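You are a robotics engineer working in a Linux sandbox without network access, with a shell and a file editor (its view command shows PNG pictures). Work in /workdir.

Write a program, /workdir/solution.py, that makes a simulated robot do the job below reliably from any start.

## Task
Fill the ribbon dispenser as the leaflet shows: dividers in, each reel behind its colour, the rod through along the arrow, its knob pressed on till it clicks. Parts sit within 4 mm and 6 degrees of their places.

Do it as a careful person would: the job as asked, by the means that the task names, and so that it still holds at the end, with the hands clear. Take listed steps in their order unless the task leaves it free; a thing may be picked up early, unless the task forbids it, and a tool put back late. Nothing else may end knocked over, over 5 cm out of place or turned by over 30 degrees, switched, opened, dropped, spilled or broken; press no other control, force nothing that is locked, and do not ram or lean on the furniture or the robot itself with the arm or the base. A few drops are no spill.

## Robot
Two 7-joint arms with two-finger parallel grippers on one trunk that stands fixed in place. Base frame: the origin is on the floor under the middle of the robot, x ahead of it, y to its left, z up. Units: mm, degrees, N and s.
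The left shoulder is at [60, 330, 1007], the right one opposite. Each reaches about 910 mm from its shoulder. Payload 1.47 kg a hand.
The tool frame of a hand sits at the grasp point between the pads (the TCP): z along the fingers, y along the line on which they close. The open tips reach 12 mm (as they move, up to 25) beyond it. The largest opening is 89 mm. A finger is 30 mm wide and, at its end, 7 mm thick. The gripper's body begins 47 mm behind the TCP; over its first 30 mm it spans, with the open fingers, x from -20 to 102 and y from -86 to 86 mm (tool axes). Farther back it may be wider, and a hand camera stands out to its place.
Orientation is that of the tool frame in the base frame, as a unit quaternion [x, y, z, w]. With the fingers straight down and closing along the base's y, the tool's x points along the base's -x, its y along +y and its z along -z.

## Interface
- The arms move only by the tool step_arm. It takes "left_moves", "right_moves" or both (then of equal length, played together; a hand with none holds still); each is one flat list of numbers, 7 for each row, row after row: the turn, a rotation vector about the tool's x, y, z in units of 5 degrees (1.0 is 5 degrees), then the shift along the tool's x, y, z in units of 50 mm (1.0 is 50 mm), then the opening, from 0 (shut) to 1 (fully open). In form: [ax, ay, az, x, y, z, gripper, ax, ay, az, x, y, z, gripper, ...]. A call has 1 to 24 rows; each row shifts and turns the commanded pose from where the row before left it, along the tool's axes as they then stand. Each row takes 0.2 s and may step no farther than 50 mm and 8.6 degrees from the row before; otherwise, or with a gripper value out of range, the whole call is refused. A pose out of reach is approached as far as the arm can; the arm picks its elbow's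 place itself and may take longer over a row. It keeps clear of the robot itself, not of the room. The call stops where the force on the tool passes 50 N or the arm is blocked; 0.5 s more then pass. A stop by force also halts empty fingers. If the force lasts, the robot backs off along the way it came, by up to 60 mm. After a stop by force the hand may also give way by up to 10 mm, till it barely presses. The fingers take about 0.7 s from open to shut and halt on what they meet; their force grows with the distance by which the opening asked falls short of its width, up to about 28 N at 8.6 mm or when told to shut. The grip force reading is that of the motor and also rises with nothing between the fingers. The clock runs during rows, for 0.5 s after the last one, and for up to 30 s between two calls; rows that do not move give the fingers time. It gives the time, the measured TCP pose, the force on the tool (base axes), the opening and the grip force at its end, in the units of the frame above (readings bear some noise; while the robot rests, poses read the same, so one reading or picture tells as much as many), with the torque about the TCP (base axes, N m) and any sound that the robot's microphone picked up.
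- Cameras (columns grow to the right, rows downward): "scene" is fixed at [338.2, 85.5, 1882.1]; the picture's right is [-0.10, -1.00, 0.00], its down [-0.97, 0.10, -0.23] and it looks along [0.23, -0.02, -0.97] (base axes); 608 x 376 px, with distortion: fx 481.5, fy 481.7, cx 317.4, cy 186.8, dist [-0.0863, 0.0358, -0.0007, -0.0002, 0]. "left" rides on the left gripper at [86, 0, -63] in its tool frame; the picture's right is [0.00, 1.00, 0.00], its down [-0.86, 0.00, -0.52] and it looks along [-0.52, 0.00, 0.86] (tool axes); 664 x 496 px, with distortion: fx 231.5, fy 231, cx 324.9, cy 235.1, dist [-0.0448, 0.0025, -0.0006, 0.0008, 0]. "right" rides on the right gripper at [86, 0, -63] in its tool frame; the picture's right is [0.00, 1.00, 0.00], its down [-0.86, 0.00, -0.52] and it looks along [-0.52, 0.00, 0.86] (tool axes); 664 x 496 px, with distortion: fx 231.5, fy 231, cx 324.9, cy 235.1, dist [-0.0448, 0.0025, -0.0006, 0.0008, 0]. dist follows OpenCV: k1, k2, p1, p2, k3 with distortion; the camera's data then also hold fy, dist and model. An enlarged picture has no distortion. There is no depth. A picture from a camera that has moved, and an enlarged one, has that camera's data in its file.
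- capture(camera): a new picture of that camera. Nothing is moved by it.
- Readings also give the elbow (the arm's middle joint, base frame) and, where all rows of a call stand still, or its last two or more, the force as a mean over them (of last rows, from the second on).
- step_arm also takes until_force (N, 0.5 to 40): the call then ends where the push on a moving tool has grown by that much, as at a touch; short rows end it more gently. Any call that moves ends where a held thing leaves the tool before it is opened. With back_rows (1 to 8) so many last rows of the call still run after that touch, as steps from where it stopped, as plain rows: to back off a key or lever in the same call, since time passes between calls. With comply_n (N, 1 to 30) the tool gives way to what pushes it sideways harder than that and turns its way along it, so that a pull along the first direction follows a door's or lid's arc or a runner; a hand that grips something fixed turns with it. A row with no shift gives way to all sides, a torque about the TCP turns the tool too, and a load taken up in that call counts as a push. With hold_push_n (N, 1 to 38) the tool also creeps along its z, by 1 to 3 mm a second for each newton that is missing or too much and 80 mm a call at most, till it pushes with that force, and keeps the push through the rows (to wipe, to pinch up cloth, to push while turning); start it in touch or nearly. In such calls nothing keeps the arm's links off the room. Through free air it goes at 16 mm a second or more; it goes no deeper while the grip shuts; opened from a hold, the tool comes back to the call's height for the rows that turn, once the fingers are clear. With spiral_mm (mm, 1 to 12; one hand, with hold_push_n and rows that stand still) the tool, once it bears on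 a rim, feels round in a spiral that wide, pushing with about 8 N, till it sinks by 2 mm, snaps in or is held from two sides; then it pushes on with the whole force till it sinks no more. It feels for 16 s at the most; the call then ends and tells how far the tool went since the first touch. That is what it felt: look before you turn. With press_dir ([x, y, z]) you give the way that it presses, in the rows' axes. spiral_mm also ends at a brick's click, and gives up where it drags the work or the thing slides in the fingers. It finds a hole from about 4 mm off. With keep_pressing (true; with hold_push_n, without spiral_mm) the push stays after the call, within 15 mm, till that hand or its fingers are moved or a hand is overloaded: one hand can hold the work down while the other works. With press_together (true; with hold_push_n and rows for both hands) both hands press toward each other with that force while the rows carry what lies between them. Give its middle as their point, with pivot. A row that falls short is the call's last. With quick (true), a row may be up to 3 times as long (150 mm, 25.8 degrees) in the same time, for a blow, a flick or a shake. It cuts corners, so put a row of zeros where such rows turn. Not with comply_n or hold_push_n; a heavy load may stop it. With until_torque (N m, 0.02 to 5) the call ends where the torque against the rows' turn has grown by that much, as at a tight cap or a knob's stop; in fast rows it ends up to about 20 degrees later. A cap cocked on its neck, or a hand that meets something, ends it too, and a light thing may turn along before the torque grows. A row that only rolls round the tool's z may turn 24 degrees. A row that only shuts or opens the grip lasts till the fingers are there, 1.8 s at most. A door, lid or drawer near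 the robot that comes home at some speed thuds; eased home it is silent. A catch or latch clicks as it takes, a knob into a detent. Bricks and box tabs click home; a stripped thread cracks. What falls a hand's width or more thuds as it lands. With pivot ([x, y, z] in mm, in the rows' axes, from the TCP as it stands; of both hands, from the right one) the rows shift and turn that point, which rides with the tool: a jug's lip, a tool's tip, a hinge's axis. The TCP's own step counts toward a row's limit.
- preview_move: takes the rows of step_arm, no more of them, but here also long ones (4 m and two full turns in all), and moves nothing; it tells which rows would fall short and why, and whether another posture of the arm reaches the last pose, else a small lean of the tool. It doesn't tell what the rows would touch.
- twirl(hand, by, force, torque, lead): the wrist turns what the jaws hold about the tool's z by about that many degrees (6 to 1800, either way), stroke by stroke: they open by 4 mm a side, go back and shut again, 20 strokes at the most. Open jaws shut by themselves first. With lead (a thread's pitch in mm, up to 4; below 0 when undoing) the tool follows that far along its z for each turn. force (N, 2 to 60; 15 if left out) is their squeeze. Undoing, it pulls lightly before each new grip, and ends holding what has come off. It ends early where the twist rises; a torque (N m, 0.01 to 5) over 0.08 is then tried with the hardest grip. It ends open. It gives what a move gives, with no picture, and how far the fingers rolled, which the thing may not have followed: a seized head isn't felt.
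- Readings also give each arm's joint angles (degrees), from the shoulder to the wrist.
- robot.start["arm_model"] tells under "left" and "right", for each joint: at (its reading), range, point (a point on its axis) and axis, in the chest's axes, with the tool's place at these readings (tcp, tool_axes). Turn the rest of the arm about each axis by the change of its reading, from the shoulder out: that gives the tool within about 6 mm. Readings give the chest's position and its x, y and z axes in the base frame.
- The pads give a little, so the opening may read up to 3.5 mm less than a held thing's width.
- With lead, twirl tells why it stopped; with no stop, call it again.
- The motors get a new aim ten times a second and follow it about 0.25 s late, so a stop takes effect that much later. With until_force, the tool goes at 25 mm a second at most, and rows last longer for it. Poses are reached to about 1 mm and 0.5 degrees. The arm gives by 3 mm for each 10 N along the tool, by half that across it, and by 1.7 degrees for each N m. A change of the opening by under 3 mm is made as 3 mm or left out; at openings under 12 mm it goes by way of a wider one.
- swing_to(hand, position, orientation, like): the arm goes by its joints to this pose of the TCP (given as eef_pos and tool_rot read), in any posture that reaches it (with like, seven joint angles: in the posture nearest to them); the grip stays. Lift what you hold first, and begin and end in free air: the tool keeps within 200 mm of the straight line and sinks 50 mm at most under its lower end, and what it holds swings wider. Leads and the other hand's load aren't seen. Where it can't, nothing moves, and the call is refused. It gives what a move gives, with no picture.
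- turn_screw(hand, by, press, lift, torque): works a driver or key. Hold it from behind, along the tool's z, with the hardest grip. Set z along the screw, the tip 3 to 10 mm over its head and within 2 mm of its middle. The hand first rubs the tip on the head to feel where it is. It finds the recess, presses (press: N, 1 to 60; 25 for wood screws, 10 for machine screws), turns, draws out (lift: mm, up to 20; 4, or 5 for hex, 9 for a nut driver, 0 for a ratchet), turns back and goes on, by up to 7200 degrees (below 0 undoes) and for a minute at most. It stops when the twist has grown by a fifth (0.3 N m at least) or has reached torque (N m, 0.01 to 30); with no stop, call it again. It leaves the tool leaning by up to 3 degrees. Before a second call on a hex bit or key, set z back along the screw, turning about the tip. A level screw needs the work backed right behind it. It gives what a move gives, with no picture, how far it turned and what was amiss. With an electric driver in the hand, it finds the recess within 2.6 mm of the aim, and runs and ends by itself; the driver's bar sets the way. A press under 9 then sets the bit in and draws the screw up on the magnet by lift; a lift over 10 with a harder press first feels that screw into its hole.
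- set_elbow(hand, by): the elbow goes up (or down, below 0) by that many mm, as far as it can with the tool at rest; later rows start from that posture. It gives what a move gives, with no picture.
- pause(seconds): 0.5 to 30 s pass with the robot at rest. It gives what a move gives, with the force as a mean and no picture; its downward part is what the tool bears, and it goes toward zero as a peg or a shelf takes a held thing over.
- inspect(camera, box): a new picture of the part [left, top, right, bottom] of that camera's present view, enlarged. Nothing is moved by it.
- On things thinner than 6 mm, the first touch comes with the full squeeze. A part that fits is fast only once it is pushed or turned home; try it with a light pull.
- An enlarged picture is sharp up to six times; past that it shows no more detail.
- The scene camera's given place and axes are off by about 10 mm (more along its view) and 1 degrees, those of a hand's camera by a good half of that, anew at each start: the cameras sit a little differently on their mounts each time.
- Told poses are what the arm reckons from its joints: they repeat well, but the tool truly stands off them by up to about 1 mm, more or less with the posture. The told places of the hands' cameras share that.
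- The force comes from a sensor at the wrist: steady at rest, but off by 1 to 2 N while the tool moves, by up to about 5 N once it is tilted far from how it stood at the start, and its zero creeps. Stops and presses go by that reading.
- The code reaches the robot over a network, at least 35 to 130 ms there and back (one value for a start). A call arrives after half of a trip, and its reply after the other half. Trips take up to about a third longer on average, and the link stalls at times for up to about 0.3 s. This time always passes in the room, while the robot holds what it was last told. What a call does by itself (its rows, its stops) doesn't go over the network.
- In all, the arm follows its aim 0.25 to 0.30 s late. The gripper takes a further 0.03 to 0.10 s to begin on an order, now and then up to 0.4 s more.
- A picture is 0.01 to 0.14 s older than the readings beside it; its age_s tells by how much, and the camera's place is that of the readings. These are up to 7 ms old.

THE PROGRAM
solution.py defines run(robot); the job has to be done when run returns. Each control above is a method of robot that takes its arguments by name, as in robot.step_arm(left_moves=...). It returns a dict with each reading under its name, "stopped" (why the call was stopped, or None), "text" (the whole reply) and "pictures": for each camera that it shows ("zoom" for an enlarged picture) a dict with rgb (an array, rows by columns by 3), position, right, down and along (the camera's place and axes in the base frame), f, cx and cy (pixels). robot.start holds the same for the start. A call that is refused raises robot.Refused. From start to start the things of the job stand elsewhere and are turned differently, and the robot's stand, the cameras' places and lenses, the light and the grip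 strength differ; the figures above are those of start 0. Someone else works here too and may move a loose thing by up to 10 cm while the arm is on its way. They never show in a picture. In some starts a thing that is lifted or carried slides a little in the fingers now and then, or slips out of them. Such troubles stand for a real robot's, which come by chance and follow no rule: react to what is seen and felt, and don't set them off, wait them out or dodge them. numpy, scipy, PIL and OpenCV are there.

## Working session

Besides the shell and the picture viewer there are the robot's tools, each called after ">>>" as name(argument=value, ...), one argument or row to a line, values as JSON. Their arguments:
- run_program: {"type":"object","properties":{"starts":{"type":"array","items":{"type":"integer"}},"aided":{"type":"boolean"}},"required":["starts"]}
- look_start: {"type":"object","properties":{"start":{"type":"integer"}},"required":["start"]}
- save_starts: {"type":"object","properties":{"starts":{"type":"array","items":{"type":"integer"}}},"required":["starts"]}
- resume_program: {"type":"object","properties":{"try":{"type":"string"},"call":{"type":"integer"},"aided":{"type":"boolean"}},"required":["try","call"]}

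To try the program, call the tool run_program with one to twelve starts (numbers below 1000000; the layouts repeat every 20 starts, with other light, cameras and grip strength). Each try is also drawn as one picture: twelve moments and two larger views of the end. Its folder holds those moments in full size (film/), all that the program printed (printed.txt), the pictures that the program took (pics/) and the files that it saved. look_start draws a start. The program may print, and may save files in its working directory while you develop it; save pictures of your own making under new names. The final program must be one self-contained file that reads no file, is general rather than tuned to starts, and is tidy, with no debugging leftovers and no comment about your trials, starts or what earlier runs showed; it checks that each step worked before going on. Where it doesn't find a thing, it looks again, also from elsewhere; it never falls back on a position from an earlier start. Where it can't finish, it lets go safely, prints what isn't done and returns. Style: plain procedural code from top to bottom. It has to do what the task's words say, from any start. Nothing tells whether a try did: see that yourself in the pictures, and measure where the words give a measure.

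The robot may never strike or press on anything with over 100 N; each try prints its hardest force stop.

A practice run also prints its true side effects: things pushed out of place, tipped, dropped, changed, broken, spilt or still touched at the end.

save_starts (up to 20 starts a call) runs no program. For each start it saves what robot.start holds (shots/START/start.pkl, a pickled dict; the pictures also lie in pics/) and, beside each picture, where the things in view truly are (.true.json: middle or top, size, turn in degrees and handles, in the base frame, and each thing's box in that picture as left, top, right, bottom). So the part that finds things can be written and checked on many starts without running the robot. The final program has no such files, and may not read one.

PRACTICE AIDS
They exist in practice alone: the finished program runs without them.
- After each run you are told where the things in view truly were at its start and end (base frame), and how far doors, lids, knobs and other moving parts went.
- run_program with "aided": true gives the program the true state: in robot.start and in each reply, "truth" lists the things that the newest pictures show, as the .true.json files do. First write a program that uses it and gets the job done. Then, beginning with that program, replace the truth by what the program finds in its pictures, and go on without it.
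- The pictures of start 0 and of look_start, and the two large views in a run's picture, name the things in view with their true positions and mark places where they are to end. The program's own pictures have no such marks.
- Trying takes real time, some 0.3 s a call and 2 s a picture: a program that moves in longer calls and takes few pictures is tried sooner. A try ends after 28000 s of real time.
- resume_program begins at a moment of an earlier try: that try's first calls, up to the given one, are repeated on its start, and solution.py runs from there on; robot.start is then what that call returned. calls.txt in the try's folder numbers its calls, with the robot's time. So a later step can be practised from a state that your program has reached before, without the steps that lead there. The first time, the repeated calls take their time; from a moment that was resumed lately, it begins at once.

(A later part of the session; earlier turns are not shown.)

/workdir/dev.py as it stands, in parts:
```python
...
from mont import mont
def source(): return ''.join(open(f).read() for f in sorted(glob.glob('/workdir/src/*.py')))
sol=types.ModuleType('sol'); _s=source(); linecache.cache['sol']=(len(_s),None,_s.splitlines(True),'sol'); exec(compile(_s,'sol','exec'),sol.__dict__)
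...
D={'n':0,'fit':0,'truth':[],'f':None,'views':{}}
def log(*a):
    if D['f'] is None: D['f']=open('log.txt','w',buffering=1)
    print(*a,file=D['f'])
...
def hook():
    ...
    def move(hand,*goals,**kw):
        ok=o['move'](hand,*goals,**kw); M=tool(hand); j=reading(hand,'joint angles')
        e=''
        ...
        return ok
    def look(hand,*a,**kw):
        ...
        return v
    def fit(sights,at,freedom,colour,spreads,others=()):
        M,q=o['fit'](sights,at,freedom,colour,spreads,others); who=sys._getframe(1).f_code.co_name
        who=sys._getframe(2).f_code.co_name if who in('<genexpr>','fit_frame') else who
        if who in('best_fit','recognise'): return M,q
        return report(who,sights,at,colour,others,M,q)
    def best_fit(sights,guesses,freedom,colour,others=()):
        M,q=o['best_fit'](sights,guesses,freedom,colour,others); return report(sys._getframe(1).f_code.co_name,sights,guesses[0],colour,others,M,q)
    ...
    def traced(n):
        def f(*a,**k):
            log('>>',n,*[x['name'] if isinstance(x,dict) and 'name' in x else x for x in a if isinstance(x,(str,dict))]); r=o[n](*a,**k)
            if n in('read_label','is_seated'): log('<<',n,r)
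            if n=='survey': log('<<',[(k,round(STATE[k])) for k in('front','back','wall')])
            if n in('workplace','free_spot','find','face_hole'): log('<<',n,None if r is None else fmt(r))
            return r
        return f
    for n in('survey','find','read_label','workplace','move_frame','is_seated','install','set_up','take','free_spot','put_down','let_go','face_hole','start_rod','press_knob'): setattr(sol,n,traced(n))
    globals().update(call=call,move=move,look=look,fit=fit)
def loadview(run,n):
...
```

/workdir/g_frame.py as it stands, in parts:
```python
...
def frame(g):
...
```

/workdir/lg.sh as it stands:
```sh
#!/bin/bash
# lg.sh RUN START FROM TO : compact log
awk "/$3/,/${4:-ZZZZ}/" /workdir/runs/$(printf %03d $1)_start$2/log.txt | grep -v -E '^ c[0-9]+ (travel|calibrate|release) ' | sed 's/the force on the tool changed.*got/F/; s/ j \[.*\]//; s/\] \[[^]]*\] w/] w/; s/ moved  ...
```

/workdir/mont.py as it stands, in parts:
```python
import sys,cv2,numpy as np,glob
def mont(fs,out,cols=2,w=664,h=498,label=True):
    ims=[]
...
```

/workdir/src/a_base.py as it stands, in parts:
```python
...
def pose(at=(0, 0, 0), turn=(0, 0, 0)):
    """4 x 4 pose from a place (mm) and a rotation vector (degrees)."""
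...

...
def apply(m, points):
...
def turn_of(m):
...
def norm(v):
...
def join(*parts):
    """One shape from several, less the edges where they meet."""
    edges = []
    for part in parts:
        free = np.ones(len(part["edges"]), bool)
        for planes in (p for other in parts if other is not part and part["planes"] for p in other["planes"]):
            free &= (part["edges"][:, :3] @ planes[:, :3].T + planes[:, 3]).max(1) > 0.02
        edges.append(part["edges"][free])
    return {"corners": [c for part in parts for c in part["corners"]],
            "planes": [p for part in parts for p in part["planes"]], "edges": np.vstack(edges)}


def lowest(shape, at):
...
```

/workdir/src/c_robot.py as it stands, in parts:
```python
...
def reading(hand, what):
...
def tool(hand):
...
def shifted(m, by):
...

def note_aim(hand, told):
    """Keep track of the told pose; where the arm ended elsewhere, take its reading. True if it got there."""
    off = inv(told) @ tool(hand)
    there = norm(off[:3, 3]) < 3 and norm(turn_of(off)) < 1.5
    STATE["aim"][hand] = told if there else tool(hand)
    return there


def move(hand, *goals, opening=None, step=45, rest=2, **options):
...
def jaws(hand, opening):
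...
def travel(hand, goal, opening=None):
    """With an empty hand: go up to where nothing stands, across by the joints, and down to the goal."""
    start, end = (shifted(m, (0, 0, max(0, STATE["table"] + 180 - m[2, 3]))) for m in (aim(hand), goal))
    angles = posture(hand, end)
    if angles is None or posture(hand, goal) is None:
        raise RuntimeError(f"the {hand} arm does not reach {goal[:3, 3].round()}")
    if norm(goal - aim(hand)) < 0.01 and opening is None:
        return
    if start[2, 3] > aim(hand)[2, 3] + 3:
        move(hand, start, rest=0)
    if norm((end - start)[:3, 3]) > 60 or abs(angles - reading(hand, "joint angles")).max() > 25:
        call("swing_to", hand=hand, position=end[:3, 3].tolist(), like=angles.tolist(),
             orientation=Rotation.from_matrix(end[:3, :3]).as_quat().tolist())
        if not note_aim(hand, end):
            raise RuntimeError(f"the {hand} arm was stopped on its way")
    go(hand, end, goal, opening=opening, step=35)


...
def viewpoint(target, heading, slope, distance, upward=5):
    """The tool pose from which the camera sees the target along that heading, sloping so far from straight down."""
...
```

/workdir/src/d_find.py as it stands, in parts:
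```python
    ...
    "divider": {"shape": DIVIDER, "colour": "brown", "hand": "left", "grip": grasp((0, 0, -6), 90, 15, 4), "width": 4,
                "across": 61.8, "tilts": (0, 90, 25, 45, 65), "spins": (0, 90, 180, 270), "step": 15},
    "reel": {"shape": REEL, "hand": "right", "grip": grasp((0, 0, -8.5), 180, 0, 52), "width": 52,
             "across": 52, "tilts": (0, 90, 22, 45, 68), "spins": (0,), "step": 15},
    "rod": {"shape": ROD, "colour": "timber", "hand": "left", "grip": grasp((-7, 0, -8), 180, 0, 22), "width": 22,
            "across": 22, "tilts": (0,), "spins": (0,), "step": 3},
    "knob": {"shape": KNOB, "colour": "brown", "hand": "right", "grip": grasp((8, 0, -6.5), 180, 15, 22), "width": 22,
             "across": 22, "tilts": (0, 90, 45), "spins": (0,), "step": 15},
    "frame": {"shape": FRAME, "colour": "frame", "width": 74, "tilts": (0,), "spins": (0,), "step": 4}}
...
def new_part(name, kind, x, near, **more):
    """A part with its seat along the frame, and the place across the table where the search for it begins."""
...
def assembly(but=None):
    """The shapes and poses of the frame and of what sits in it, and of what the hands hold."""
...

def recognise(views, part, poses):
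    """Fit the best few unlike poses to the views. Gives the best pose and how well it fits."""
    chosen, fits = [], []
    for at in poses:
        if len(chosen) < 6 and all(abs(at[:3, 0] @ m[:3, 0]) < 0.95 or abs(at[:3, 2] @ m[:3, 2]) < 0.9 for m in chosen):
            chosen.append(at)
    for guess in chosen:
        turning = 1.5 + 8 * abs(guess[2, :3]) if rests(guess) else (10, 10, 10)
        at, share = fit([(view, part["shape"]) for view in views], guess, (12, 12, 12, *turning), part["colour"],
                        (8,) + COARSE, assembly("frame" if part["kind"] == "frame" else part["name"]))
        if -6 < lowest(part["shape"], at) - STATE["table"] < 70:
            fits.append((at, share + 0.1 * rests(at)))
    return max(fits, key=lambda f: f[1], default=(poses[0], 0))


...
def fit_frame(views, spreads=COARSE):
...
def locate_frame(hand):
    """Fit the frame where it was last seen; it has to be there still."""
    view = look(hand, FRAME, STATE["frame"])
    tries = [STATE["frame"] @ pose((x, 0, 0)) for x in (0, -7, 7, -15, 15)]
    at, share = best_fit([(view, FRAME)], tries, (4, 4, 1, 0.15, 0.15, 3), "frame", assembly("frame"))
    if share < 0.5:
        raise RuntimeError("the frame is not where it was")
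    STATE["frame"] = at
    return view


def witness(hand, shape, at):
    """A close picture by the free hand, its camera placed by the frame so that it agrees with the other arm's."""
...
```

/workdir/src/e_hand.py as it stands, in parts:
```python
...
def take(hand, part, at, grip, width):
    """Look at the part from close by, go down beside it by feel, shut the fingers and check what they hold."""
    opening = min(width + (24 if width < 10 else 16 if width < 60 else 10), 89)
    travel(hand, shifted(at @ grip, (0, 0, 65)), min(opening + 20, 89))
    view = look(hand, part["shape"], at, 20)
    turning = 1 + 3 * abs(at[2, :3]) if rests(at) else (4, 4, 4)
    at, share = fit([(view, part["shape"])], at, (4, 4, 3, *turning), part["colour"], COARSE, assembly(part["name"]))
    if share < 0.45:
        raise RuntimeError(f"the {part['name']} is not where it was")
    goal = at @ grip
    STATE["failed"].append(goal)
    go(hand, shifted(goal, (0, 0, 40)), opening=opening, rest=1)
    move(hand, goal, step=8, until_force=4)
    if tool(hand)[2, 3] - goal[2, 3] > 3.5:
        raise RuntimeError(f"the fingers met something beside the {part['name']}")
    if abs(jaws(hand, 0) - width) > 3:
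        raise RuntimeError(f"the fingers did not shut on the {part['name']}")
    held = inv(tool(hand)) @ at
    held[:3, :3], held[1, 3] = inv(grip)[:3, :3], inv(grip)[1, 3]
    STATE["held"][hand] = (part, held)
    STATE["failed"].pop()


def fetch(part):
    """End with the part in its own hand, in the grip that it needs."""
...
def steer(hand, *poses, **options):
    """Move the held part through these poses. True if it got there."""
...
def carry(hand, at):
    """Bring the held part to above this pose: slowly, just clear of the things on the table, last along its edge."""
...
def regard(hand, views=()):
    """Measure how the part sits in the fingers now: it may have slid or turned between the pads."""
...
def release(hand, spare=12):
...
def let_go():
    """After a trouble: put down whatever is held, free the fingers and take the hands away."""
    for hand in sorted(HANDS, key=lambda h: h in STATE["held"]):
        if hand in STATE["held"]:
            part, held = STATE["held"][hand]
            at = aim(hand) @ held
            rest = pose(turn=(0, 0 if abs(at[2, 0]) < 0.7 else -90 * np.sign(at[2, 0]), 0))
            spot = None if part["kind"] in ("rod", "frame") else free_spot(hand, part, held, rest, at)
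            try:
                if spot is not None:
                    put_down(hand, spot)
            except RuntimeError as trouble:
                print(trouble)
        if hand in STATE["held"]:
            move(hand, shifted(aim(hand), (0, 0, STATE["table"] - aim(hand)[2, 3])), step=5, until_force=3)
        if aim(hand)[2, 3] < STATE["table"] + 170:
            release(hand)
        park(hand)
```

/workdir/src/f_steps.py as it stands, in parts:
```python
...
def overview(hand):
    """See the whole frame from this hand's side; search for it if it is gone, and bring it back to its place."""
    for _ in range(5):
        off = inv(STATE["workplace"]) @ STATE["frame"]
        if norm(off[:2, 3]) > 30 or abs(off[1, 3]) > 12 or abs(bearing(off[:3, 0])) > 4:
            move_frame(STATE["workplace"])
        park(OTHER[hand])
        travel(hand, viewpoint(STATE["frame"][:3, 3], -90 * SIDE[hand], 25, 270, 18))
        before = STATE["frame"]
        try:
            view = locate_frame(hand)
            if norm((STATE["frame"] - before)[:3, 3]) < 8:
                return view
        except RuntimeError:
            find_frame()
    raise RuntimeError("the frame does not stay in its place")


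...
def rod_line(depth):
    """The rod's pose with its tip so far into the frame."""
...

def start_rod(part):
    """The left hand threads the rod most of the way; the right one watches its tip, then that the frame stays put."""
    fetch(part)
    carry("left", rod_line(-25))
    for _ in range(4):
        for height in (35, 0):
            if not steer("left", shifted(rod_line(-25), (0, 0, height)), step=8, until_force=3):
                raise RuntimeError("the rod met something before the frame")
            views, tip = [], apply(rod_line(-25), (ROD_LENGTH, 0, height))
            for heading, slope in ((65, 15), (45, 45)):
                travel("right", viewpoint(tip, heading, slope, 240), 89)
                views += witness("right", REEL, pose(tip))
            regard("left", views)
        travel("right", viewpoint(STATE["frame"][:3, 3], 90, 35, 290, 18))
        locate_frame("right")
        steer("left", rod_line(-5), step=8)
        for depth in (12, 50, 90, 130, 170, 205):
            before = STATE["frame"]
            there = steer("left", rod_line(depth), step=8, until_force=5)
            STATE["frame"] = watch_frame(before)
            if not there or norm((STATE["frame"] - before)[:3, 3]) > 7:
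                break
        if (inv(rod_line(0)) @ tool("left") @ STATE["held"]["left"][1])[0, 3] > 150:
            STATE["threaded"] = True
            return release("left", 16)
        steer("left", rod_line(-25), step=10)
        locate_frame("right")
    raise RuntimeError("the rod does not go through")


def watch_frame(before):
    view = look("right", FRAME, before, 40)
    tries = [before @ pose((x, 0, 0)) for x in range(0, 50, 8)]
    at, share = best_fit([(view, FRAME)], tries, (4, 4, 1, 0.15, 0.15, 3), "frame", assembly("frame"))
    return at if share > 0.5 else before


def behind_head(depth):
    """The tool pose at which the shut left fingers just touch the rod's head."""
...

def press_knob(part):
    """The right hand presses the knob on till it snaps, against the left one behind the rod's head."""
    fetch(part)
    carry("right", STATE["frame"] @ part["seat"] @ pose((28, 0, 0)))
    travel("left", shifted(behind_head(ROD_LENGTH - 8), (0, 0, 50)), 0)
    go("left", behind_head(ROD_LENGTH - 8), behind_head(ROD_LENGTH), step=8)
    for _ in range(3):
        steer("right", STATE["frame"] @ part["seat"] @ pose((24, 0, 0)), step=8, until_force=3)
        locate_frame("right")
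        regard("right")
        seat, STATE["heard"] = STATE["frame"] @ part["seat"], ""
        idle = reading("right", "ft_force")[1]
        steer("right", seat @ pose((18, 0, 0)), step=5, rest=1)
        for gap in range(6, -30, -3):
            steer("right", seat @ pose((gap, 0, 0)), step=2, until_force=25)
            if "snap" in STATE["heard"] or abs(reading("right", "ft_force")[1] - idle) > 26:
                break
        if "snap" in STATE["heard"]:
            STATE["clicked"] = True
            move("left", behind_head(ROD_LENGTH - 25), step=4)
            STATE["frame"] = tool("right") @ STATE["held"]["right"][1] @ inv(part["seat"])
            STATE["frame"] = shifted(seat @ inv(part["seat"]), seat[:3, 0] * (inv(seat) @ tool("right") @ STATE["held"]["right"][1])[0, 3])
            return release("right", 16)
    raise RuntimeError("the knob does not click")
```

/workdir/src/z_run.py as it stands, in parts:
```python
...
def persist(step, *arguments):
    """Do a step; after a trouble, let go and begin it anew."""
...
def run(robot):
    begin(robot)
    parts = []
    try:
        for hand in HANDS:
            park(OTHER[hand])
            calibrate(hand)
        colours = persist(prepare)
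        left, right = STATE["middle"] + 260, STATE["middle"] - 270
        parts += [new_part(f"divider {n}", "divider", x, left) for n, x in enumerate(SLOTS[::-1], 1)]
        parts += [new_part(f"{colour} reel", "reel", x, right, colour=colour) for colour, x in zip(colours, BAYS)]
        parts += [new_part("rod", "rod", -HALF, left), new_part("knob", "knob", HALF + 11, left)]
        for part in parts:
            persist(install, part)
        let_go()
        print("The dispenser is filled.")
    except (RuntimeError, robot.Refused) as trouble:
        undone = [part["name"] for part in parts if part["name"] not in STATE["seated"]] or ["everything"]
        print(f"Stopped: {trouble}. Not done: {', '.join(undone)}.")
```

```bash
cd /workdir; ./lg.sh 12 1 "c521|fit593" | grep -v -E "TRUE.*(tray|leaflet|reel|divider)|fit[0-9]+ (fit|locate_frame) |move r.*w 88.9|move l.*h-?0 " | cut -c1-130 | head -90
```

```text
 fit593 regard ROD pics [515, 516, 519, 520, 521] q0.63 [498.5 324.5 775.9|-0.3 -0.3 -90.4] vs [ 0.7 -1. 0.4] yaw -2.0 tilt 90
 c526 move l: [497.4 310.9 790.7] h89 err [-0.04 -0.27 -0.04] w 21.7 F [-0.9, 1.1, 0.5] 
 c527 move l: [497.3 293.9 791.1] h89 err [-0.09 -0.27 0.33] w 21.7 F [-0.7, 0.8, 0.2] 
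 TRUE 528 ribbon rod [496.0, 169.0, 776.0] -1.0 90 was [497. 206. 776.]
 fit607 watch_frame FRAME pics [528] q0.90 [495.7 -75.0 776.5|-0.1 -0.1 -90.1] vs [0.7 0. 0.5] yaw -90.0 tilt 0
 c529 move l: [496.2 256. 791.2] h89 err [-0.39 -0.19 0.33] w 21.7 F [-1.0, 1.0, 0.5] 
 TRUE 530 ribbon rod [495.0, 132.0, 776.0] -1.0 90 was [496. 169. 776.]
 fit615 watch_frame FRAME pics [530] q0.84 [495.5 -75.1 776.5|-0.1 -0.1 -90.0] vs [ 0.4 -0.1 0.5] yaw -90.0 tilt 0
 c531 move l: [495.8 215.2 791.1] h90 err [-0.01 -0.91 0.21] w 21.7 F [-0.8, 1.1, 0.2] 
 TRUE 532 ribbon rod [495.0, 91.0, 776.0] -1.0 90 was [495. 132. 776.]
 fit623 watch_frame FRAME pics [532] q0.88 [495.6 -75.1 776.5|-0.1 -0.1 -90.1] vs [ 0.6 -0.1 0.5] yaw -90.0 tilt 0
 c533 move l: [496.7 175.2 791.7] h90 err [ 0.37 -0.87 0.7 ] w 21.7 F [-1.2, 1.0, 0.3] 
 TRUE 534 ribbon rod [496.0, 51.0, 777.0] -1.0 90 was [495. 91. 776.]
 fit631 watch_frame FRAME pics [534] q0.88 [495.9 -75.1 776.5|-0.1 -0.1 -90.2] vs [ 0.9 -0.1 0.5] yaw -90.0 tilt 0
 c535 move l: [497.1 134.7 791.8] h90 err [ 0.12 -1.34 0.71] w 21.7 F [-1.1, 0.9, 0.3] 
 TRUE 536 ribbon rod [497.0, 10.0, 776.0] -1.0 90 was [496. 51. 777.]
 fit639 watch_frame FRAME pics [536] q0.86 [496.3 -75.2 776.5|-0.1 -0.1 -90.4] vs [ 1.3 -0.2 0.5] yaw -90.0 tilt 0
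 c537 move l: [497.6 100. 792.4] h89 err [-0.33 -0.93 1.19] w 21.7 F [-1.5, 1.0, 0.2] 
 TRUE 538 ribbon rod [496.0, -24.0, 776.0] 0.0 90 was [497. 10. 776.]
 fit647 watch_frame FRAME pics [538] q0.92 [496.9 -75.5 776.6|-0.1 -0.1 -90.7] vs [ 0.9 -0.5 0.6] yaw -91.0 tilt 0
 c539 move l: [497.6 100. 792.4] h89 w 37.2 F [-1.5, 1.1, 0.5] 
 c540 move l: [497.6 100.5 862. ] h89 err [-0.33 -0.43 0.79] w 37.2 F [-0.4, 1.0, 0.8] 
 c544 move l: [497.8 100.5 920.4] h89 err [-0.13 -0.43 0.25] w 37.2 F [-1.3, 1.1, 0.1] 
 c546 move l: [496.7 58.8 916.8] h-90 err [-0.21 0.28 0.23] w 37.2 F [-1.3, 0.6, 1.0] 
 c548 move l: [496.6 58.5 920. ] h-90 err [-0.31 -0.02 -0.15] w 37.2 F [-1.2, 0.8, 0.9] 
 c550 move l: [498.1 197. 840.1] h89 err [-0.33 0.19 0.2 ] w 0.0 F [-1.1, 1.3, 0.6] 
 c551 move l: [498.2 196.5 789.4] h89 err [-0.23 -0.31 -0.5 ] w 0.0 F [-1.2, 1.0, 0.5] 
 c552 move l: [496.9 77. 790. ] h89 err [0.13 0.18 0.07] w 0.0 F [-0.8, 1.0, 1.1] 
 c553 move l: [497.3 86.7 860.4] h89 err [ 0.53 -0.12 0.47] w 0.0 F [-1.2, 0.9, 0.6] 
>> is_seated rod
 c554 move l: [496.9 86.7 919.2] h89 err [ 0.13 -0.12 -0.95] w 0.0 F [-0.9, 0.8, 0.4] 
 c556 move l: [494.8 58.2 916.1] h-90 err [ 0.16 -0.17 0.47] w 0.0 F [-0.9, 0.9, 0.5] 
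 TRUE 557 ribbon rod [496.0, -74.0, 775.0] -1.0 90 was [496. -24. 776.]
<< is_seated False
 c558 move l: [494.7 58.2 920.2] h-90 err [ 0.06 -0.17 0.05] w 0.0 F [-1.1, 0.9, 0.7] 
 c560 move l: [498.3 196.7 839.8] h89 err [ 0.07 0.07 -0.42] w 0.0 F [-0.6, 1.3, 1.1] 
 c561 move l: [498.2 196.7 790.3] h89 err [-0.03 0.07 0.08] w 0.0 F [-0.7, 0.9, 0.8] 
 c562 move l: [496.6 76.8 790. ] h89 err [-0.26 0.16 -0.11] w 0.0 F [-1.1, 1.1, 0.7] 
 c563 move l: [497.1 86.8 860.5] h89 err [0.24 0.16 0.39] w 0.0 F [-0.9, 1.1, 0.9] 
>> is_seated rod
 c564 move l: [496.9 87.1 920. ] h89 err [ 0.04 0.46 -0.15] w 0.0 F [-0.9, 0.9, 0.2] 
 c566 move l: [495.6 58.5 915.7] h-90 err [0.51 0.3 0.07] w 0.0 F [-0.9, 0.9, 1.1] 
<< is_seated False
 c568 move l: [495.3 58.7 919.8] h-90 err [ 0.21 0.5 -0.35] w 0.0 F [-1.2, 0.5, 1.0] 
 c570 move l: [498.3 196.1 840.8] h89 err [ 0.01 -0.41 0.23] w 0.0 F [-0.7, 1.2, 0.8] 
 c571 move l: [498.3 197.3 790.6] h89 err [0.01 0.79 0.03] w 0.0 F [-1.0, 0.7, 0.9] 
 c572 move l: [496.4 76.8 790.1] h89 err [-0.47 0.28 -0.25] w 0.0 F [-1.1, 1.4, 0.3] 
 c573 move l: [497.5 87. 860.7] h89 err [0.63 0.48 0.35] w 0.0 F [-0.7, 0.7, 0.8] 
PRINT Trouble: the rod does not sit in its place.
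>> let_go
 c574 move l: [497.6 87. 860.7] h89 w 12.2 F [-0.9, 0.8, 0.6] 
 c575 move l: [497.1 86.8 930.7] h89 err [0.23 0.28 0.35] w 12.2 F [-1.0, 1.2, 0.3] 
>> install rod
>> is_seated rod
 c579 move l: [495.1 58.4 916.1] h-90 err [0.06 0.3 0.36] w 12.2 F [-0.9, 0.8, 0.7] 
<< is_seated True
>> install knob
>> is_seated knob
 c581 move l: [495.2 58.1 920.4] h-90 err [0.16 0. 0.25] w 12.2 F [-0.8, 1.1, 0.9] 
<< is_seated False
>> press_knob knob
>> find knob
 fit688 recognise KNOB pics [594] q1.05 [384.8 187.5 761.9|0.1 0.1 90.4] vs [-0.2 -0.5 -0.1] yaw -86.0 tilt 89
<< find [384.8 187.5 761.9|0.1 0.1 90.4]
>> face_hole knob
 c604 move l: [383.9 345.4 824.9] h-89 err [ 0.26 0.21 -0.16] w 88.9 F [-0.9, 1.3, 0.6] 
<< face_hole [384.8 187.5 761.9|-0.1 -0.1 -89.6]
 c606 move l: [383.6 345.4 920.6] h-89 err [-0.04 0.21 0.45] w 88.9 F [-0.5, 0.7, 0.2] 
>> take right knob
 c610 move r: [385.1 173.8 843.4] h90 err [ 0.18 0.46 -0.22] w 58.1 F [0.0, -0.1, 0.6] 
 c612 move r: [386. 174.5 818.6] h90 err [-0.07 0.54 -0.44] w 38.0 F [0.1, -0.2, 0.6] 
 c613 move r: [385.6 174.1 779. ] h90 err [-0.47 0.14 -0.04] w 38.0 F [0.1, -0.4, 0.4] 
 c614 move r: [385.9 174.1 779.1] h90 w 21.7 F [0.4, -0.7, 0.4] 
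 c616 move r: [ 496. -248. 837.8] h89 err [ 0.95 0.59 -0.08] w 21.7 F [-0.1, -0.1, 0.6] 
 c618 move l: [499.1 85.6 840.8] h90 err [ 0.23 0.1 -0.03] w 0.0 F [-1.0, 1.1, 0.5] 
 c619 move l: [498.9 77.9 791.3] h90 err [0.12 0.4 0.48] w 0.0 F [-1.0, 1.2, 0.5] 
 c620 move r: [ 495.2 -243.6 793.3] h89 err [0.11 0.99 0.49] w 21.7 F [0.3, -0.1, 0.9] 
 TRUE 621 rod end knob [495.0, -229.0, 776.0] -178.0 90 was [385. 190. 762.]
 fit704 regard KNOB pics [622] q0.59 [495.3 -229.3 777.0|-0.2 0.0 -90.6] vs [ 0.3 -0.3 1. ] yaw -178.0 tilt 90
 c623 move r: [ 495.7 -238.6 793.2] h89 err [0.55 0.24 0.62] w 21.7 F [0.1, -0.4, 0.3] 
 c624 move r: [ 496.2 -226.4 793.1] h89 err [0.9 0.44 0.51] w 21.7 F [0.2, -0.6, 0.2] 
 c625 move r: [ 495.9 -224. 793. ] h89 err [ 0.56 -0.16 0.4 ] w 21.7 F [0.2, -0.2, 0.4] 
 c626 move r: [ 496.2 -220.4 793. ] h89 err [0.82 0.45 0.4 ] w 21.7 F [0.4, -0.7, 0.5] 
 c627 move r: [ 496.1 -218.9 792.7] h89 err [ 0.68 -1.05 0.1 ] w 21.7 F [0.0, -4.5, 0.5] 
 c628 move r: [ 496.1 -217.6 792.8] h89 err [ 0.65 -2.75 0.2 ] w 21.7 F [-0.3, -6.4, 0.9] 
 c629 move r: [ 496.6 -216. 793. ] h89 err [ 1.11 -4.15 0.39] w 21.7 F [0.4, -8.9, 0.5] STOP
 ! call 630 None ['heard: snap']
 c630 move r: [ 495.2 -211.9 792.6] h89 err [-0.33 -3.05 -0.01] w 21.7 F [-0.4, -12.9, 1.5] STOP
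 c631 move l: [500.1 103.1 791.8] h90 err [0.63 0.72 0.96] w 0.0 F [-0.7, 1.1, 0.9] 
 c632 move r: [ 494.8 -203.8 792.9] h90 w 38.0 F [0.4, -0.4, 0.5] STOP
```

```bash
cd /workdir; f=runs/012_start1/log.txt; grep -B1 "<< is_seated" $f | grep fit | sed 's/ pics / /; s/ vs truth.*//; s/\[[^]]*\] moved//' | awk '{printf "%s | ", $0} NR%2==0{print ""}' | cut -c1-200; tail -3 runs/012_start1/calls.txt | cut -c1-150; ls runs/012_start1/ov/f*_557.jpg | tail -1;  ls runs/012_start1/ov/f*_64[0-9].jpg | tail -2; ls -la --time-style=full-iso runs/012_start1/ov/006.pkl runs/012_start1/log.txt
```

```text
 fit37 fit DIVIDER [67] q0.00  [-0.18 -0.03 -0.01|-0.04 -0.19 0.02] |  fit73 fit DIVIDER [99] q0.57  [-0.09 -0.12 0.18|-0.07 -0.06 0.31] | 
 fit80 fit DIVIDER [103] q0.00  [1.06 -0.15 0.08|-0.05 0.14 0.12] |  fit116 fit DIVIDER [135] q0.62  [-0.18 -0.65 0.40|0.10 -0.11 0.10] | 
 fit123 fit DIVIDER [139] q0.00  [0.50 0.01 0.03|0.03 0.02 -0.04] |  fit159 fit DIVIDER [170] q0.70  [-0.22 -0.27 0.58|-0.04 -0.02 0.18] | 
 fit166 fit DIVIDER [174] q0.00  [0.53 -0.10 0.03|-0.03 0.29 0.09] |  fit202 fit DIVIDER [206] q0.52  [-0.36 -0.23 0.31|-0.07 0.03 0.16] | 
 fit209 fit DIVIDER [210] q0.01  [0.15 0.03 0.00|0.01 -0.15 -0.08] |  fit245 fit DIVIDER [242] q0.59  [-0.09 0.19 0.21|-0.05 -0.13 0.22] | 
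 fit252 fit REEL [249] q0.00  [0.05 0.02 0.02|-0.00 0.01 0.52] |  fit275 fit REEL [274] q0.97  [1.95 1.46 0.19|0.00 0.15 0.04] | 
 fit282 fit REEL [278] q0.00  [0.02 0.41 -0.04|0.00 -0.31 1.46] |  fit312 fit REEL [310] q0.00  [-0.10 0.14 0.04|-0.00 0.57 0.14] | 
 fit335 fit REEL [334] q0.68  [1.43 0.77 0.58|0.00 2.28 0.15] |  fit342 fit REEL [338] q0.00  [0.13 0.31 0.02|0.00 0.21 -0.06] | 
 fit365 fit REEL [363] q0.91  [1.13 0.81 0.36|-0.00 0.13 0.06] |  fit372 fit REEL [367] q0.00  [-0.17 0.08 -0.01|-0.00 -0.08 0.09] | 
 fit395 fit REEL [391] q0.72  [1.03 0.57 0.13|0.00 0.07 -0.23] |  fit402 fit REEL [395] q0.00  [-0.18 0.27 -0.01|-0.00 0.29 -0.34] | 
 fit425 fit REEL [420] q0.81  [-0.01 -0.30 0.11|-0.00 0.11 0.07] |  fit432 fit REEL [424] q0.10  [0.45 -1.42 0.04|-0.00 -0.23 0.17] | 
 fit462 fit REEL [451] q0.73  [0.57 1.32 -0.30|0.00 1.37 0.04] |  fit469 fit ROD [457] q0.00  [0.75 -0.00 -0.00|-0.00 0.00 -0.00] | 
 fit660 fit ROD [557] q0.00  [-0.00 0.00 -0.00|0.00 0.00 0.00] |  fit667 fit ROD [567] q0.00  [-0.00 0.00 -0.00|0.00 0.00 0.00] | 
 fit674 fit ROD [580] q0.44  [0.76 0.40 -0.02|0.00 0.00 -0.01] |  fit681 fit KNOB [587] q0.00  [-1.01 0.00 -0.00|-0.00 -0.00 -0.00] | 
 fit711 fit KNOB [641] q0.43  [-0.31 -0.03 -0.00|-0.00 -0.07 0.01] | 
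642 1005.5 s step_arm
643 1008.1 s swing_to
644 1009.5 s step_arm
runs/012_start1/ov/f660_557.jpg
runs/012_start1/ov/f710_640.jpg
runs/012_start1/ov/f711_641.jpg
-rw-r--r-- 1 agent agent 172436 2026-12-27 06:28:35.165465757 +0000 runs/012_start1/log.txt
-rw-r--r-- 1 agent agent 332069 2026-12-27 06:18:33.360913307 +0000 runs/012_start1/ov/006.pkl
```

```bash
cd /workdir; python - <<'E'
from mont import mont
import glob
g=lambda p:sorted(glob.glob('runs/012_start1/ov/'+p))[-1]
mont([g('f660_557.jpg'),g('f674_580.jpg'),g('f711_641.jpg'),g('f202_206.jpg'),g('f335_334.jpg'),g('f704_622.jpg')],'my/a.png',3,460,345)
E
```

```text
(no output)
```

View /workdir/my/a.png

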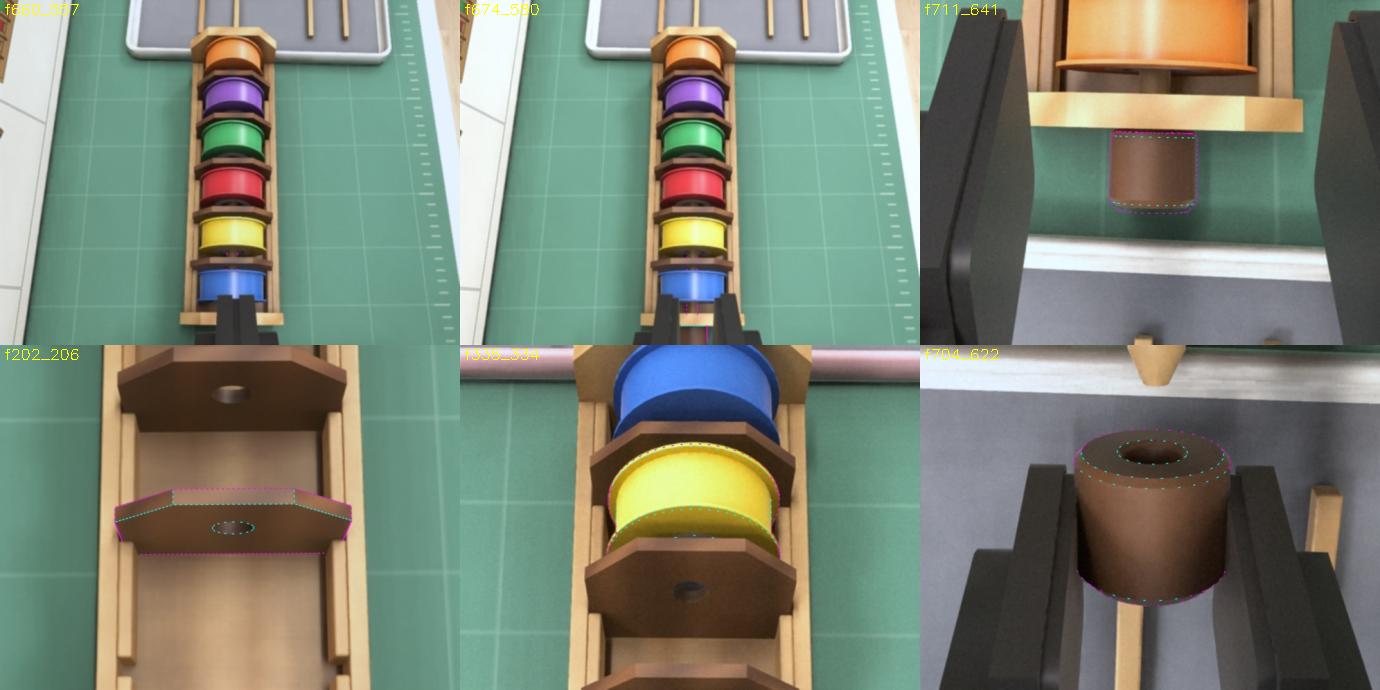

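```bash
cd /workdir; cat > tchk.py <<'E'
import dev,sys,glob,re
from dev import *
run='runs/012_start1'
S=sol.STATE
parts=[sol.new_part(f"d{n}","divider",x,0) for n,x in enumerate(SLOTS[::-1])]+[sol.new_part(c,"reel",x,0,colour=c) for c,x in zip("blue yellow red green purple orange".split(),BAYS)]+[sol.new_part("rod","rod",-HALF,0),sol.new_part("knob","knob",HALF+10.5,0)]
for n,count,y in((98,1,-64),(205,4,-64),(241,5,-64),(273,6,-64),(390,9,-64),(450,11,-64),(457,11,-64),(580,12,-75),(586,12,-75),(640,13,-61)):
    try: v=loadview(run,n)
    except Exception as e: print(n,e); continue
    S.update(frame=pose((495,y,776),(0,0,-90)),held={},seated={p['name']:p for p in parts[:count]})
    S['frame'],q=sol.fit_frame([v]); out=[]
    for p in parts:
        seat=S['frame']@p['seat']
        fr={"divider":(2,1,1,1,2,1),"reel":(3,2,1,0,3,4)}.get(p['kind'],(3,.5,.5,0,.2,.2))
        at,sh=sol.fit([(v,p['shape'])],seat,fr,p['colour'],COARSE[1:],sol.assembly(p['name'])+[(FRAME,S['frame'])])
        off=inv(seat)@at; out.append('%.2f/%.1f'%(sh,norm(off[:3,3])))
    print(n,v['hand'][0],count,'%.2f'%q,*out)
E
python tchk.py
```

```text
98 l 1 0.71 0.61/0.4 0.00/1.2 0.00/0.2 0.00/1.3 0.00/0.8 0.00/1.6 0.00/0.6 0.00/0.6 0.00/0.7 0.00/0.5 0.03/1.6 0.00/0.7 0.00/0.0
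205 l 4 0.82 0.47/0.4 0.45/0.5 0.52/0.2 0.65/0.1 0.01/0.8 0.00/0.4 0.00/0.6 0.00/0.6 0.00/0.6 0.00/0.9 0.07/1.9 0.00/0.7 0.00/0.0
241 l 5 0.87 0.48/0.4 0.42/0.5 0.53/0.2 0.50/0.1 0.49/0.3 0.00/1.2 0.00/0.8 0.00/0.7 0.00/0.5 0.00/0.7 0.04/1.7 0.00/0.7 0.00/0.0
273 r 6 0.71 0.54/0.3 0.52/0.5 0.63/0.1 0.55/0.3 0.48/0.3 0.84/1.4 0.00/1.4 0.00/0.8 0.00/0.5 0.00/0.7 0.00/0.6 0.00/0.0 0.00/1.9
390 r 9 0.90 0.56/0.3 0.60/0.5 0.68/0.1 0.69/0.3 0.67/0.3 0.79/1.4 0.86/1.0 0.86/0.8 0.65/0.7 0.00/0.8 0.00/0.2 0.07/4.7 0.00/1.9
450 r 11 0.90 0.72/0.3 0.90/0.5 0.66/0.1 0.68/0.3 0.67/0.3 0.80/1.3 0.88/1.0 0.83/0.8 0.67/0.6 0.74/1.2 0.55/0.6 0.20/5.5 0.00/1.9
457 l 11 0.86 0.92/0.5 0.63/0.5 0.79/0.3 0.52/0.1 0.70/0.3 0.98/3.0 0.60/1.6 0.79/1.6 0.70/1.7 0.74/1.0 0.45/0.7 0.00/0.7 0.00/0.0
580 l 12 0.83 0.91/0.4 0.66/0.4 0.85/0.2 0.58/0.2 0.67/0.5 0.96/2.7 0.60/1.2 0.74/1.5 0.68/1.5 0.73/0.9 0.50/0.5 0.44/0.9 0.00/0.0
586 r 12 0.85 0.80/0.2 0.85/0.5 0.58/0.1 0.70/0.3 0.67/0.5 0.81/0.5 0.77/0.6 0.78/0.6 0.70/0.4 0.74/1.1 0.51/0.6 0.71/1.0 0.00/1.9
640 r 13 0.83 0.85/0.4 0.87/0.6 0.66/0.2 0.76/0.6 0.63/0.6 0.76/0.4 0.77/0.5 0.71/0.7 0.69/0.6 0.76/1.2 0.51/0.6 0.58/0.6 0.78/0.9
```

```bash
cd /workdir; cat > rep.py <<'E'
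import glob,re
def rep(a,b,count=1):
    hits=[f for f in glob.glob('/workdir/src/*.py') if a in open(f).read()]
    assert len(hits)==1,(hits,a)
    s=open(hits[0]).read(); assert count!=1 or s.count(a)==1,(s.count(a),a)
    open(hits[0],'w').write(s.replace(a,b))
def fn(name,new):
    """replace a whole function ('' deletes it)"""
    for f in glob.glob('/workdir/src/*.py'):
        s=open(f).read(); m=re.search(r'^def %s\(.*?(?=^\S|\Z)'%name,s,re.S|re.M)
        if m:
            tail=re.search(r'\n*\Z',m.group(0)).group(0)
            open(f,'w').write(s[:m.start()]+(new.strip('\n')+tail if new else '')+s[m.end():]); return
    raise KeyError(name)
E
cat > lint.py <<'E'
import dev,ast,builtins
src=dev.source(); t=ast.parse(src)
names=set(dev.sol.__dict__)|set(dir(builtins))
used={n.id for n in ast.walk(t) if isinstance(n,ast.Name) and isinstance(n.ctx,ast.Load)}
for f in t.body:
    if isinstance(f,ast.FunctionDef):
        st={n.id for n in ast.walk(f) if isinstance(n,ast.Name) and not isinstance(n.ctx,ast.Load)}
        loc=st|{a.arg for n in ast.walk(f) if isinstance(n,ast.arguments) for a in n.args+n.kwonlyargs+[x for x in(n.vararg,n.kwarg) if x]}|{n.name for n in ast.walk(f) if isinstance(n,ast.ExceptHandler)}
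        ld={n.id for n in ast.walk(f) if isinstance(n,ast.Name) and isinstance(n.ctx,ast.Load)}
        if ld-loc-names: print('undefined',f.name,ld-loc-names)
        if loc-ld-{'_'}: print('unused local',f.name,loc-ld-{'_'})
        if loc&set(dev.sol.__dict__): print('shadow',f.name,loc&set(dev.sol.__dict__))
        if f.name not in used and f.name!='run': print('unused',f.name)
for i,l in enumerate(src.splitlines(),1):
    if len(l)>120: print('long',i,len(l),l.strip()[:50])
print(len(src.splitlines()),'lines')
E
python - <<'E'
from rep import *
fn('note_aim','''
def note_aim(hand, told):
    """Keep track of the told pose, drawn toward the reading so that errors don't add up. True if the arm got there."""
    off = inv(told) @ tool(hand)
    there = norm(off[:3, 3]) < 3 and norm(turn_of(off)) < 1.5
    STATE["aim"][hand] = told @ pose(off[:3, 3] / 2, turn_of(off) / 2) if there else tool(hand)
    return there
''')
rep('STATE["table"] + 180 - m[2, 3]','STATE["table"] + 165 - m[2, 3]')
rep('''    if norm(goal - aim(hand)) < 0.01 and opening is None:
        return
''','''    if norm((goal - aim(hand))[:3, 3]) < 2 and norm(turn_of(inv(goal) @ aim(hand))) < 1:
        return None if opening in (None, 89 * STATE["opening"][hand]) else jaws(hand, opening)
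''')
rep('''aim(hand)[2, 3] < STATE["table"] + 170''','''aim(hand)[2, 3] < STATE["table"] + 160''')
fn('recognise','''
def recognise(views, part, poses):
    """Fit the best few unlike poses to the views. Gives the best pose and how well it fits."""
    chosen, fits = [], []
    for at in poses:
        if len(chosen) < 6 and all(abs(at[:3, 0] @ m[:3, 0]) < 0.95 or abs(at[:3, 2] @ m[:3, 2]) < 0.9 for m in chosen):
            chosen.append(at)
    for guess in chosen:
        at, share = fit([(view, part["shape"]) for view in views], guess, doubt(part, guess, 12), part["colour"],
                        (8,) + COARSE, assembly(part["name"]))
        if -6 < lowest(part["shape"], at) - STATE["table"] < 70 and (rests(guess) or not rests(at, 10)):
            fits.append((at, share + 0.1 * rests(guess)))
    return max(fits, key=lambda f: f[1], default=(poses[0], 0))
''')
fn('rests','''
def rests(at, within=3):
    """Whether a part stands upright or lies flat, rather than leans."""
    return max(at[2, 2], abs(at[2, 0])) > np.cos(np.radians(within))


def doubt(part, at, level):
    """The freedom of a fit, in the part's axes. What rests on something keeps near its height and stays level."""
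    if part["kind"] == "rod":
        return level, level, level / 2, 0, 3, level / 2
    if not rests(at):
        return np.full(6, level)
    upward = abs(at[2, :3])
    return (*level - (level - 1.5) * upward, *0.5 + level * 0.7 * upward)
''')
rep('''    turning = 1 + 3 * abs(at[2, :3]) if rests(at) else (4, 4, 4)
    at, share = fit([(view, part["shape"])], at, (4, 4, 3, *turning), part["colour"], COARSE, assembly(part["name"]))''',
'''    at, share = fit([(view, part["shape"])], at, doubt(part, at, 4), part["colour"], COARSE, assembly(part["name"]))''')
rep('''    steer(hand, shifted(spot, (0, 0, 20)), step=10, until_force=4, rest=0) and \\
        steer(hand, shifted(spot, (0, 0, -3)), step=3, until_force=2.5)''','''    if steer(hand, shifted(spot, (0, 0, 20)), step=10, until_force=4, rest=0):
        steer(hand, shifted(spot, (0, 0, -3)), step=3, until_force=2.5)''')
rep('view = look(hand, FRAME, STATE["frame"])\n','view = look(hand, FRAME, STATE["frame"], 28)\n')
rep('-90 * SIDE[hand], 25, 270, 18))','-90 * SIDE[hand], 25, 270, 18), 89)')
fn('is_seated','''
def check(hand, parts):
    """Look at the frame. A part counts as seated once it sits true in its place, and until it is plainly gone."""
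    view = overview(hand)
    for part in parts:
        seat = STATE["frame"] @ part["seat"]
        at, share = fit([(view, part["shape"])], seat, part["play"], part["colour"], COARSE[1:], assembly(part["name"]))
        off = inv(seat) @ at
        if share > 0.3 and norm(off[:3, 3]) < 3.2 and off[0, 0] > np.cos(np.radians(5.5)):
            if part["kind"] != "knob" or STATE["clicked"]:
                STATE["seated"][part["name"]] = part
        elif share < 0.12 and not STATE["threaded"]:
            STATE["seated"].pop(part["name"], None)
''')
fn('start_rod','''
def start_rod(part):
    """The left hand threads the rod most of the way; the right one watches its tip, then that the frame stays put."""
    fetch(part)
    carry("left", rod_line(-25))
    for heights in ((35, 0), (0,), (0,), (0,)):
        for height in heights:
            if not steer("left", shifted(rod_line(-25), (0, 0, height)), step=8, until_force=3):
                raise RuntimeError("the rod met something before the frame")
            views, tip = [], apply(rod_line(-25), (ROD_LENGTH, 0, height))
            for heading, slope in ((65, 15), (45, 45)):
                travel("right", viewpoint(tip, heading, slope, 240), 89)
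                views += witness("right", REEL, pose(tip))
            regard("left", views)
        travel("right", viewpoint(STATE["frame"][:3, 3], 90, 35, 290, 18))
        line, first = rod_line(0), watch_frame(STATE["frame"])
        seen, offset = first, STATE["frame"] @ inv(first)
        steer("left", line @ pose((-6, 0, 0)), step=8)
        for depth in (12, 50, 90, 130, 170, 205):
            there = steer("left", line @ pose((depth, 0, 0)), step=8, until_force=5)
            before, seen = seen, watch_frame(seen)
            if not there or norm((seen - before)[:3, 3]) > 7:
                break
        STATE["frame"] = offset @ seen
        if (inv(rod_line(0)) @ tool("left") @ STATE["held"]["left"][1])[0, 3] > 150:
            STATE["threaded"] = True
            return release("left", 16)
        steer("left", rod_line(-25), step=10)
        STATE["frame"] = offset @ watch_frame(seen)
    raise RuntimeError("the rod does not go through")
''')
fn('watch_frame','''
def watch_frame(before):
    """The frame as the right camera sees it now; the rod may have pushed or pulled it along."""
    view = look("right", FRAME, before, 40)
    tries = [before @ pose((x, 0, 0)) for x in (0, 8, -8, 16, -16, 24, 32, 40)]
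    at, share = best_fit([(view, FRAME)], tries, (4, 4, 1, 0.15, 0.15, 3), "frame", assembly("frame"))
    return at if share > 0.5 else before
''')
fn('press_knob','''
def press_knob(part):
    """The right hand presses the knob on till it snaps, against the left one behind the rod's head."""
    fetch(part)
    carry("right", STATE["frame"] @ part["seat"] @ pose((24, 0, 0)))
    travel("left", shifted(behind_head(ROD_LENGTH - 8), (0, 0, 50)), 0)
    go("left", behind_head(ROD_LENGTH - 8), behind_head(ROD_LENGTH), step=8)
    steer("right", STATE["frame"] @ part["seat"] @ pose((24, 0, 0)), step=8, until_force=3)
    for _ in range(3):
        locate_frame("right")
        regard("right")
        seat, STATE["heard"] = STATE["frame"] @ part["seat"], ""
        idle = reading("right", "ft_force")[1]
        steer("right", seat @ pose((18, 0, 0)), step=5, rest=1)
        for gap in range(3, -30, -3):
            steer("right", seat @ pose((gap, 0, 0)), step=2, until_force=25)
            if "snap" in STATE["heard"] or abs(reading("right", "ft_force")[1] - idle) > 26:
                break
        if "snap" in STATE["heard"]:
            STATE["clicked"] = True
            move("left", behind_head(ROD_LENGTH - 25), step=4)
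            travelled = (inv(seat) @ tool("right") @ STATE["held"]["right"][1])[0, 3]
            STATE["frame"] = STATE["frame"] @ pose((travelled, 0, 0))
            return release("right", 16)
        steer("right", seat @ pose((24, 0, 0)), step=5)
        steer("right", seat @ pose((24, 0, 0)))
    raise RuntimeError("the knob does not click")
''')
fn('install','''
def install(parts):
    """Put in the first part that is missing, and look whether it and those before it sit in their places."""
    steps = {"divider": insert_divider, "reel": insert_reel, "rod": insert_rod, "knob": press_knob}
    index, part = next((i, part) for i, part in enumerate(parts) if part["name"] not in STATE["seated"])
    try:
        steps[part["kind"]](part)
    except (RuntimeError, STATE["robot"].Refused) as trouble:
        print(f"Trouble: {trouble}.")
        let_go()
    persist(check, part["hand"], parts[:index + 1])
    return part
''')
rep('''        for part in parts:
            persist(install, part)
''','''        persist(overview, "left")
        tries = []
        while any(part["name"] not in STATE["seated"] for part in parts):
            tries.append(install(parts)["name"])
            if tries.count(tries[-1]) > 6:
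                raise RuntimeError(f"the {tries[-1]} does not go into its place")
''')
rep('HALF + 11, left','HALF + 10.5, left')
rep('"across": 61.8, ','"play": (2, 1, 1, 1, 2, 1), "across": 61.8, ')
rep('"across": 52, ','"play": (3, 1, 1, 0, 3, 4), "across": 52, ')
rep('"across": 22, "tilts": (0,),','"play": (3, 0.5, 0.5, 0, 0.2, 0.2), "across": 22, "tilts": (0,),')
rep('"across": 22, "tilts": (0, 90, 45)','"play": (3, 0.5, 0.5, 0, 1, 1), "across": 22, "tilts": (0, 90, 45)')
s=open('dev.py').read()
s=s.replace("'is_seated','install',","'check','insert_divider','insert_reel','insert_rod',").replace("if n in('read_label','is_seated'): log('<<',n,r)","if n=='read_label': log('<<',n,r)\n            if n=='check': log('<< check',len(STATE['seated'])-1,*D.pop('chk',[]))")
s=s.replace("        if who in('best_fit','recognise'): return M,q\n","        if who in('best_fit','recognise'): return M,q\n        if who=='check': D.setdefault('chk',[]).append('%.2f/%.1f'%(q,norm((inv(at)@M)[:3,3]))); return M,q\n")
open('dev.py','w').write(s)
E
python lint.py
```

```text
shadow tint {'doubt'}
shadow best_fit {'guesses'}
unused local overview {None}
long 148 122 half += [(x, 64 + y / 2, -47) for x in (-20, 20)] 
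long 167 121 *[block(max(x - 16.5, -112), x + 16.5 + (x > 90) /
long 515 122 flat = flat * np.maximum(1 - 0.04 * (flat ** 2).su
long 552 130 "play": (2, 1, 1, 1, 2, 1), "across": 61.8, "tilts
long 665 121 places = np.clip(part["near"] + np.array([0, 170, 
long 812 121 if at[2, 2] > 0.9 and (stretch(part["hand"], later
long 814 126 if not snags(m, part["across"] + 14, STATE["mat"])
long 895 125 start, end = (shifted(m, (0, 0, max(0, STATE["tabl
long 983 124 if abs(turn) < 215 and abs(twist(hand, frame @ gri
long 998 123 STATE["frame"] = pose((*(tool(hand) @ inv(grip))[:
1242 lines
```

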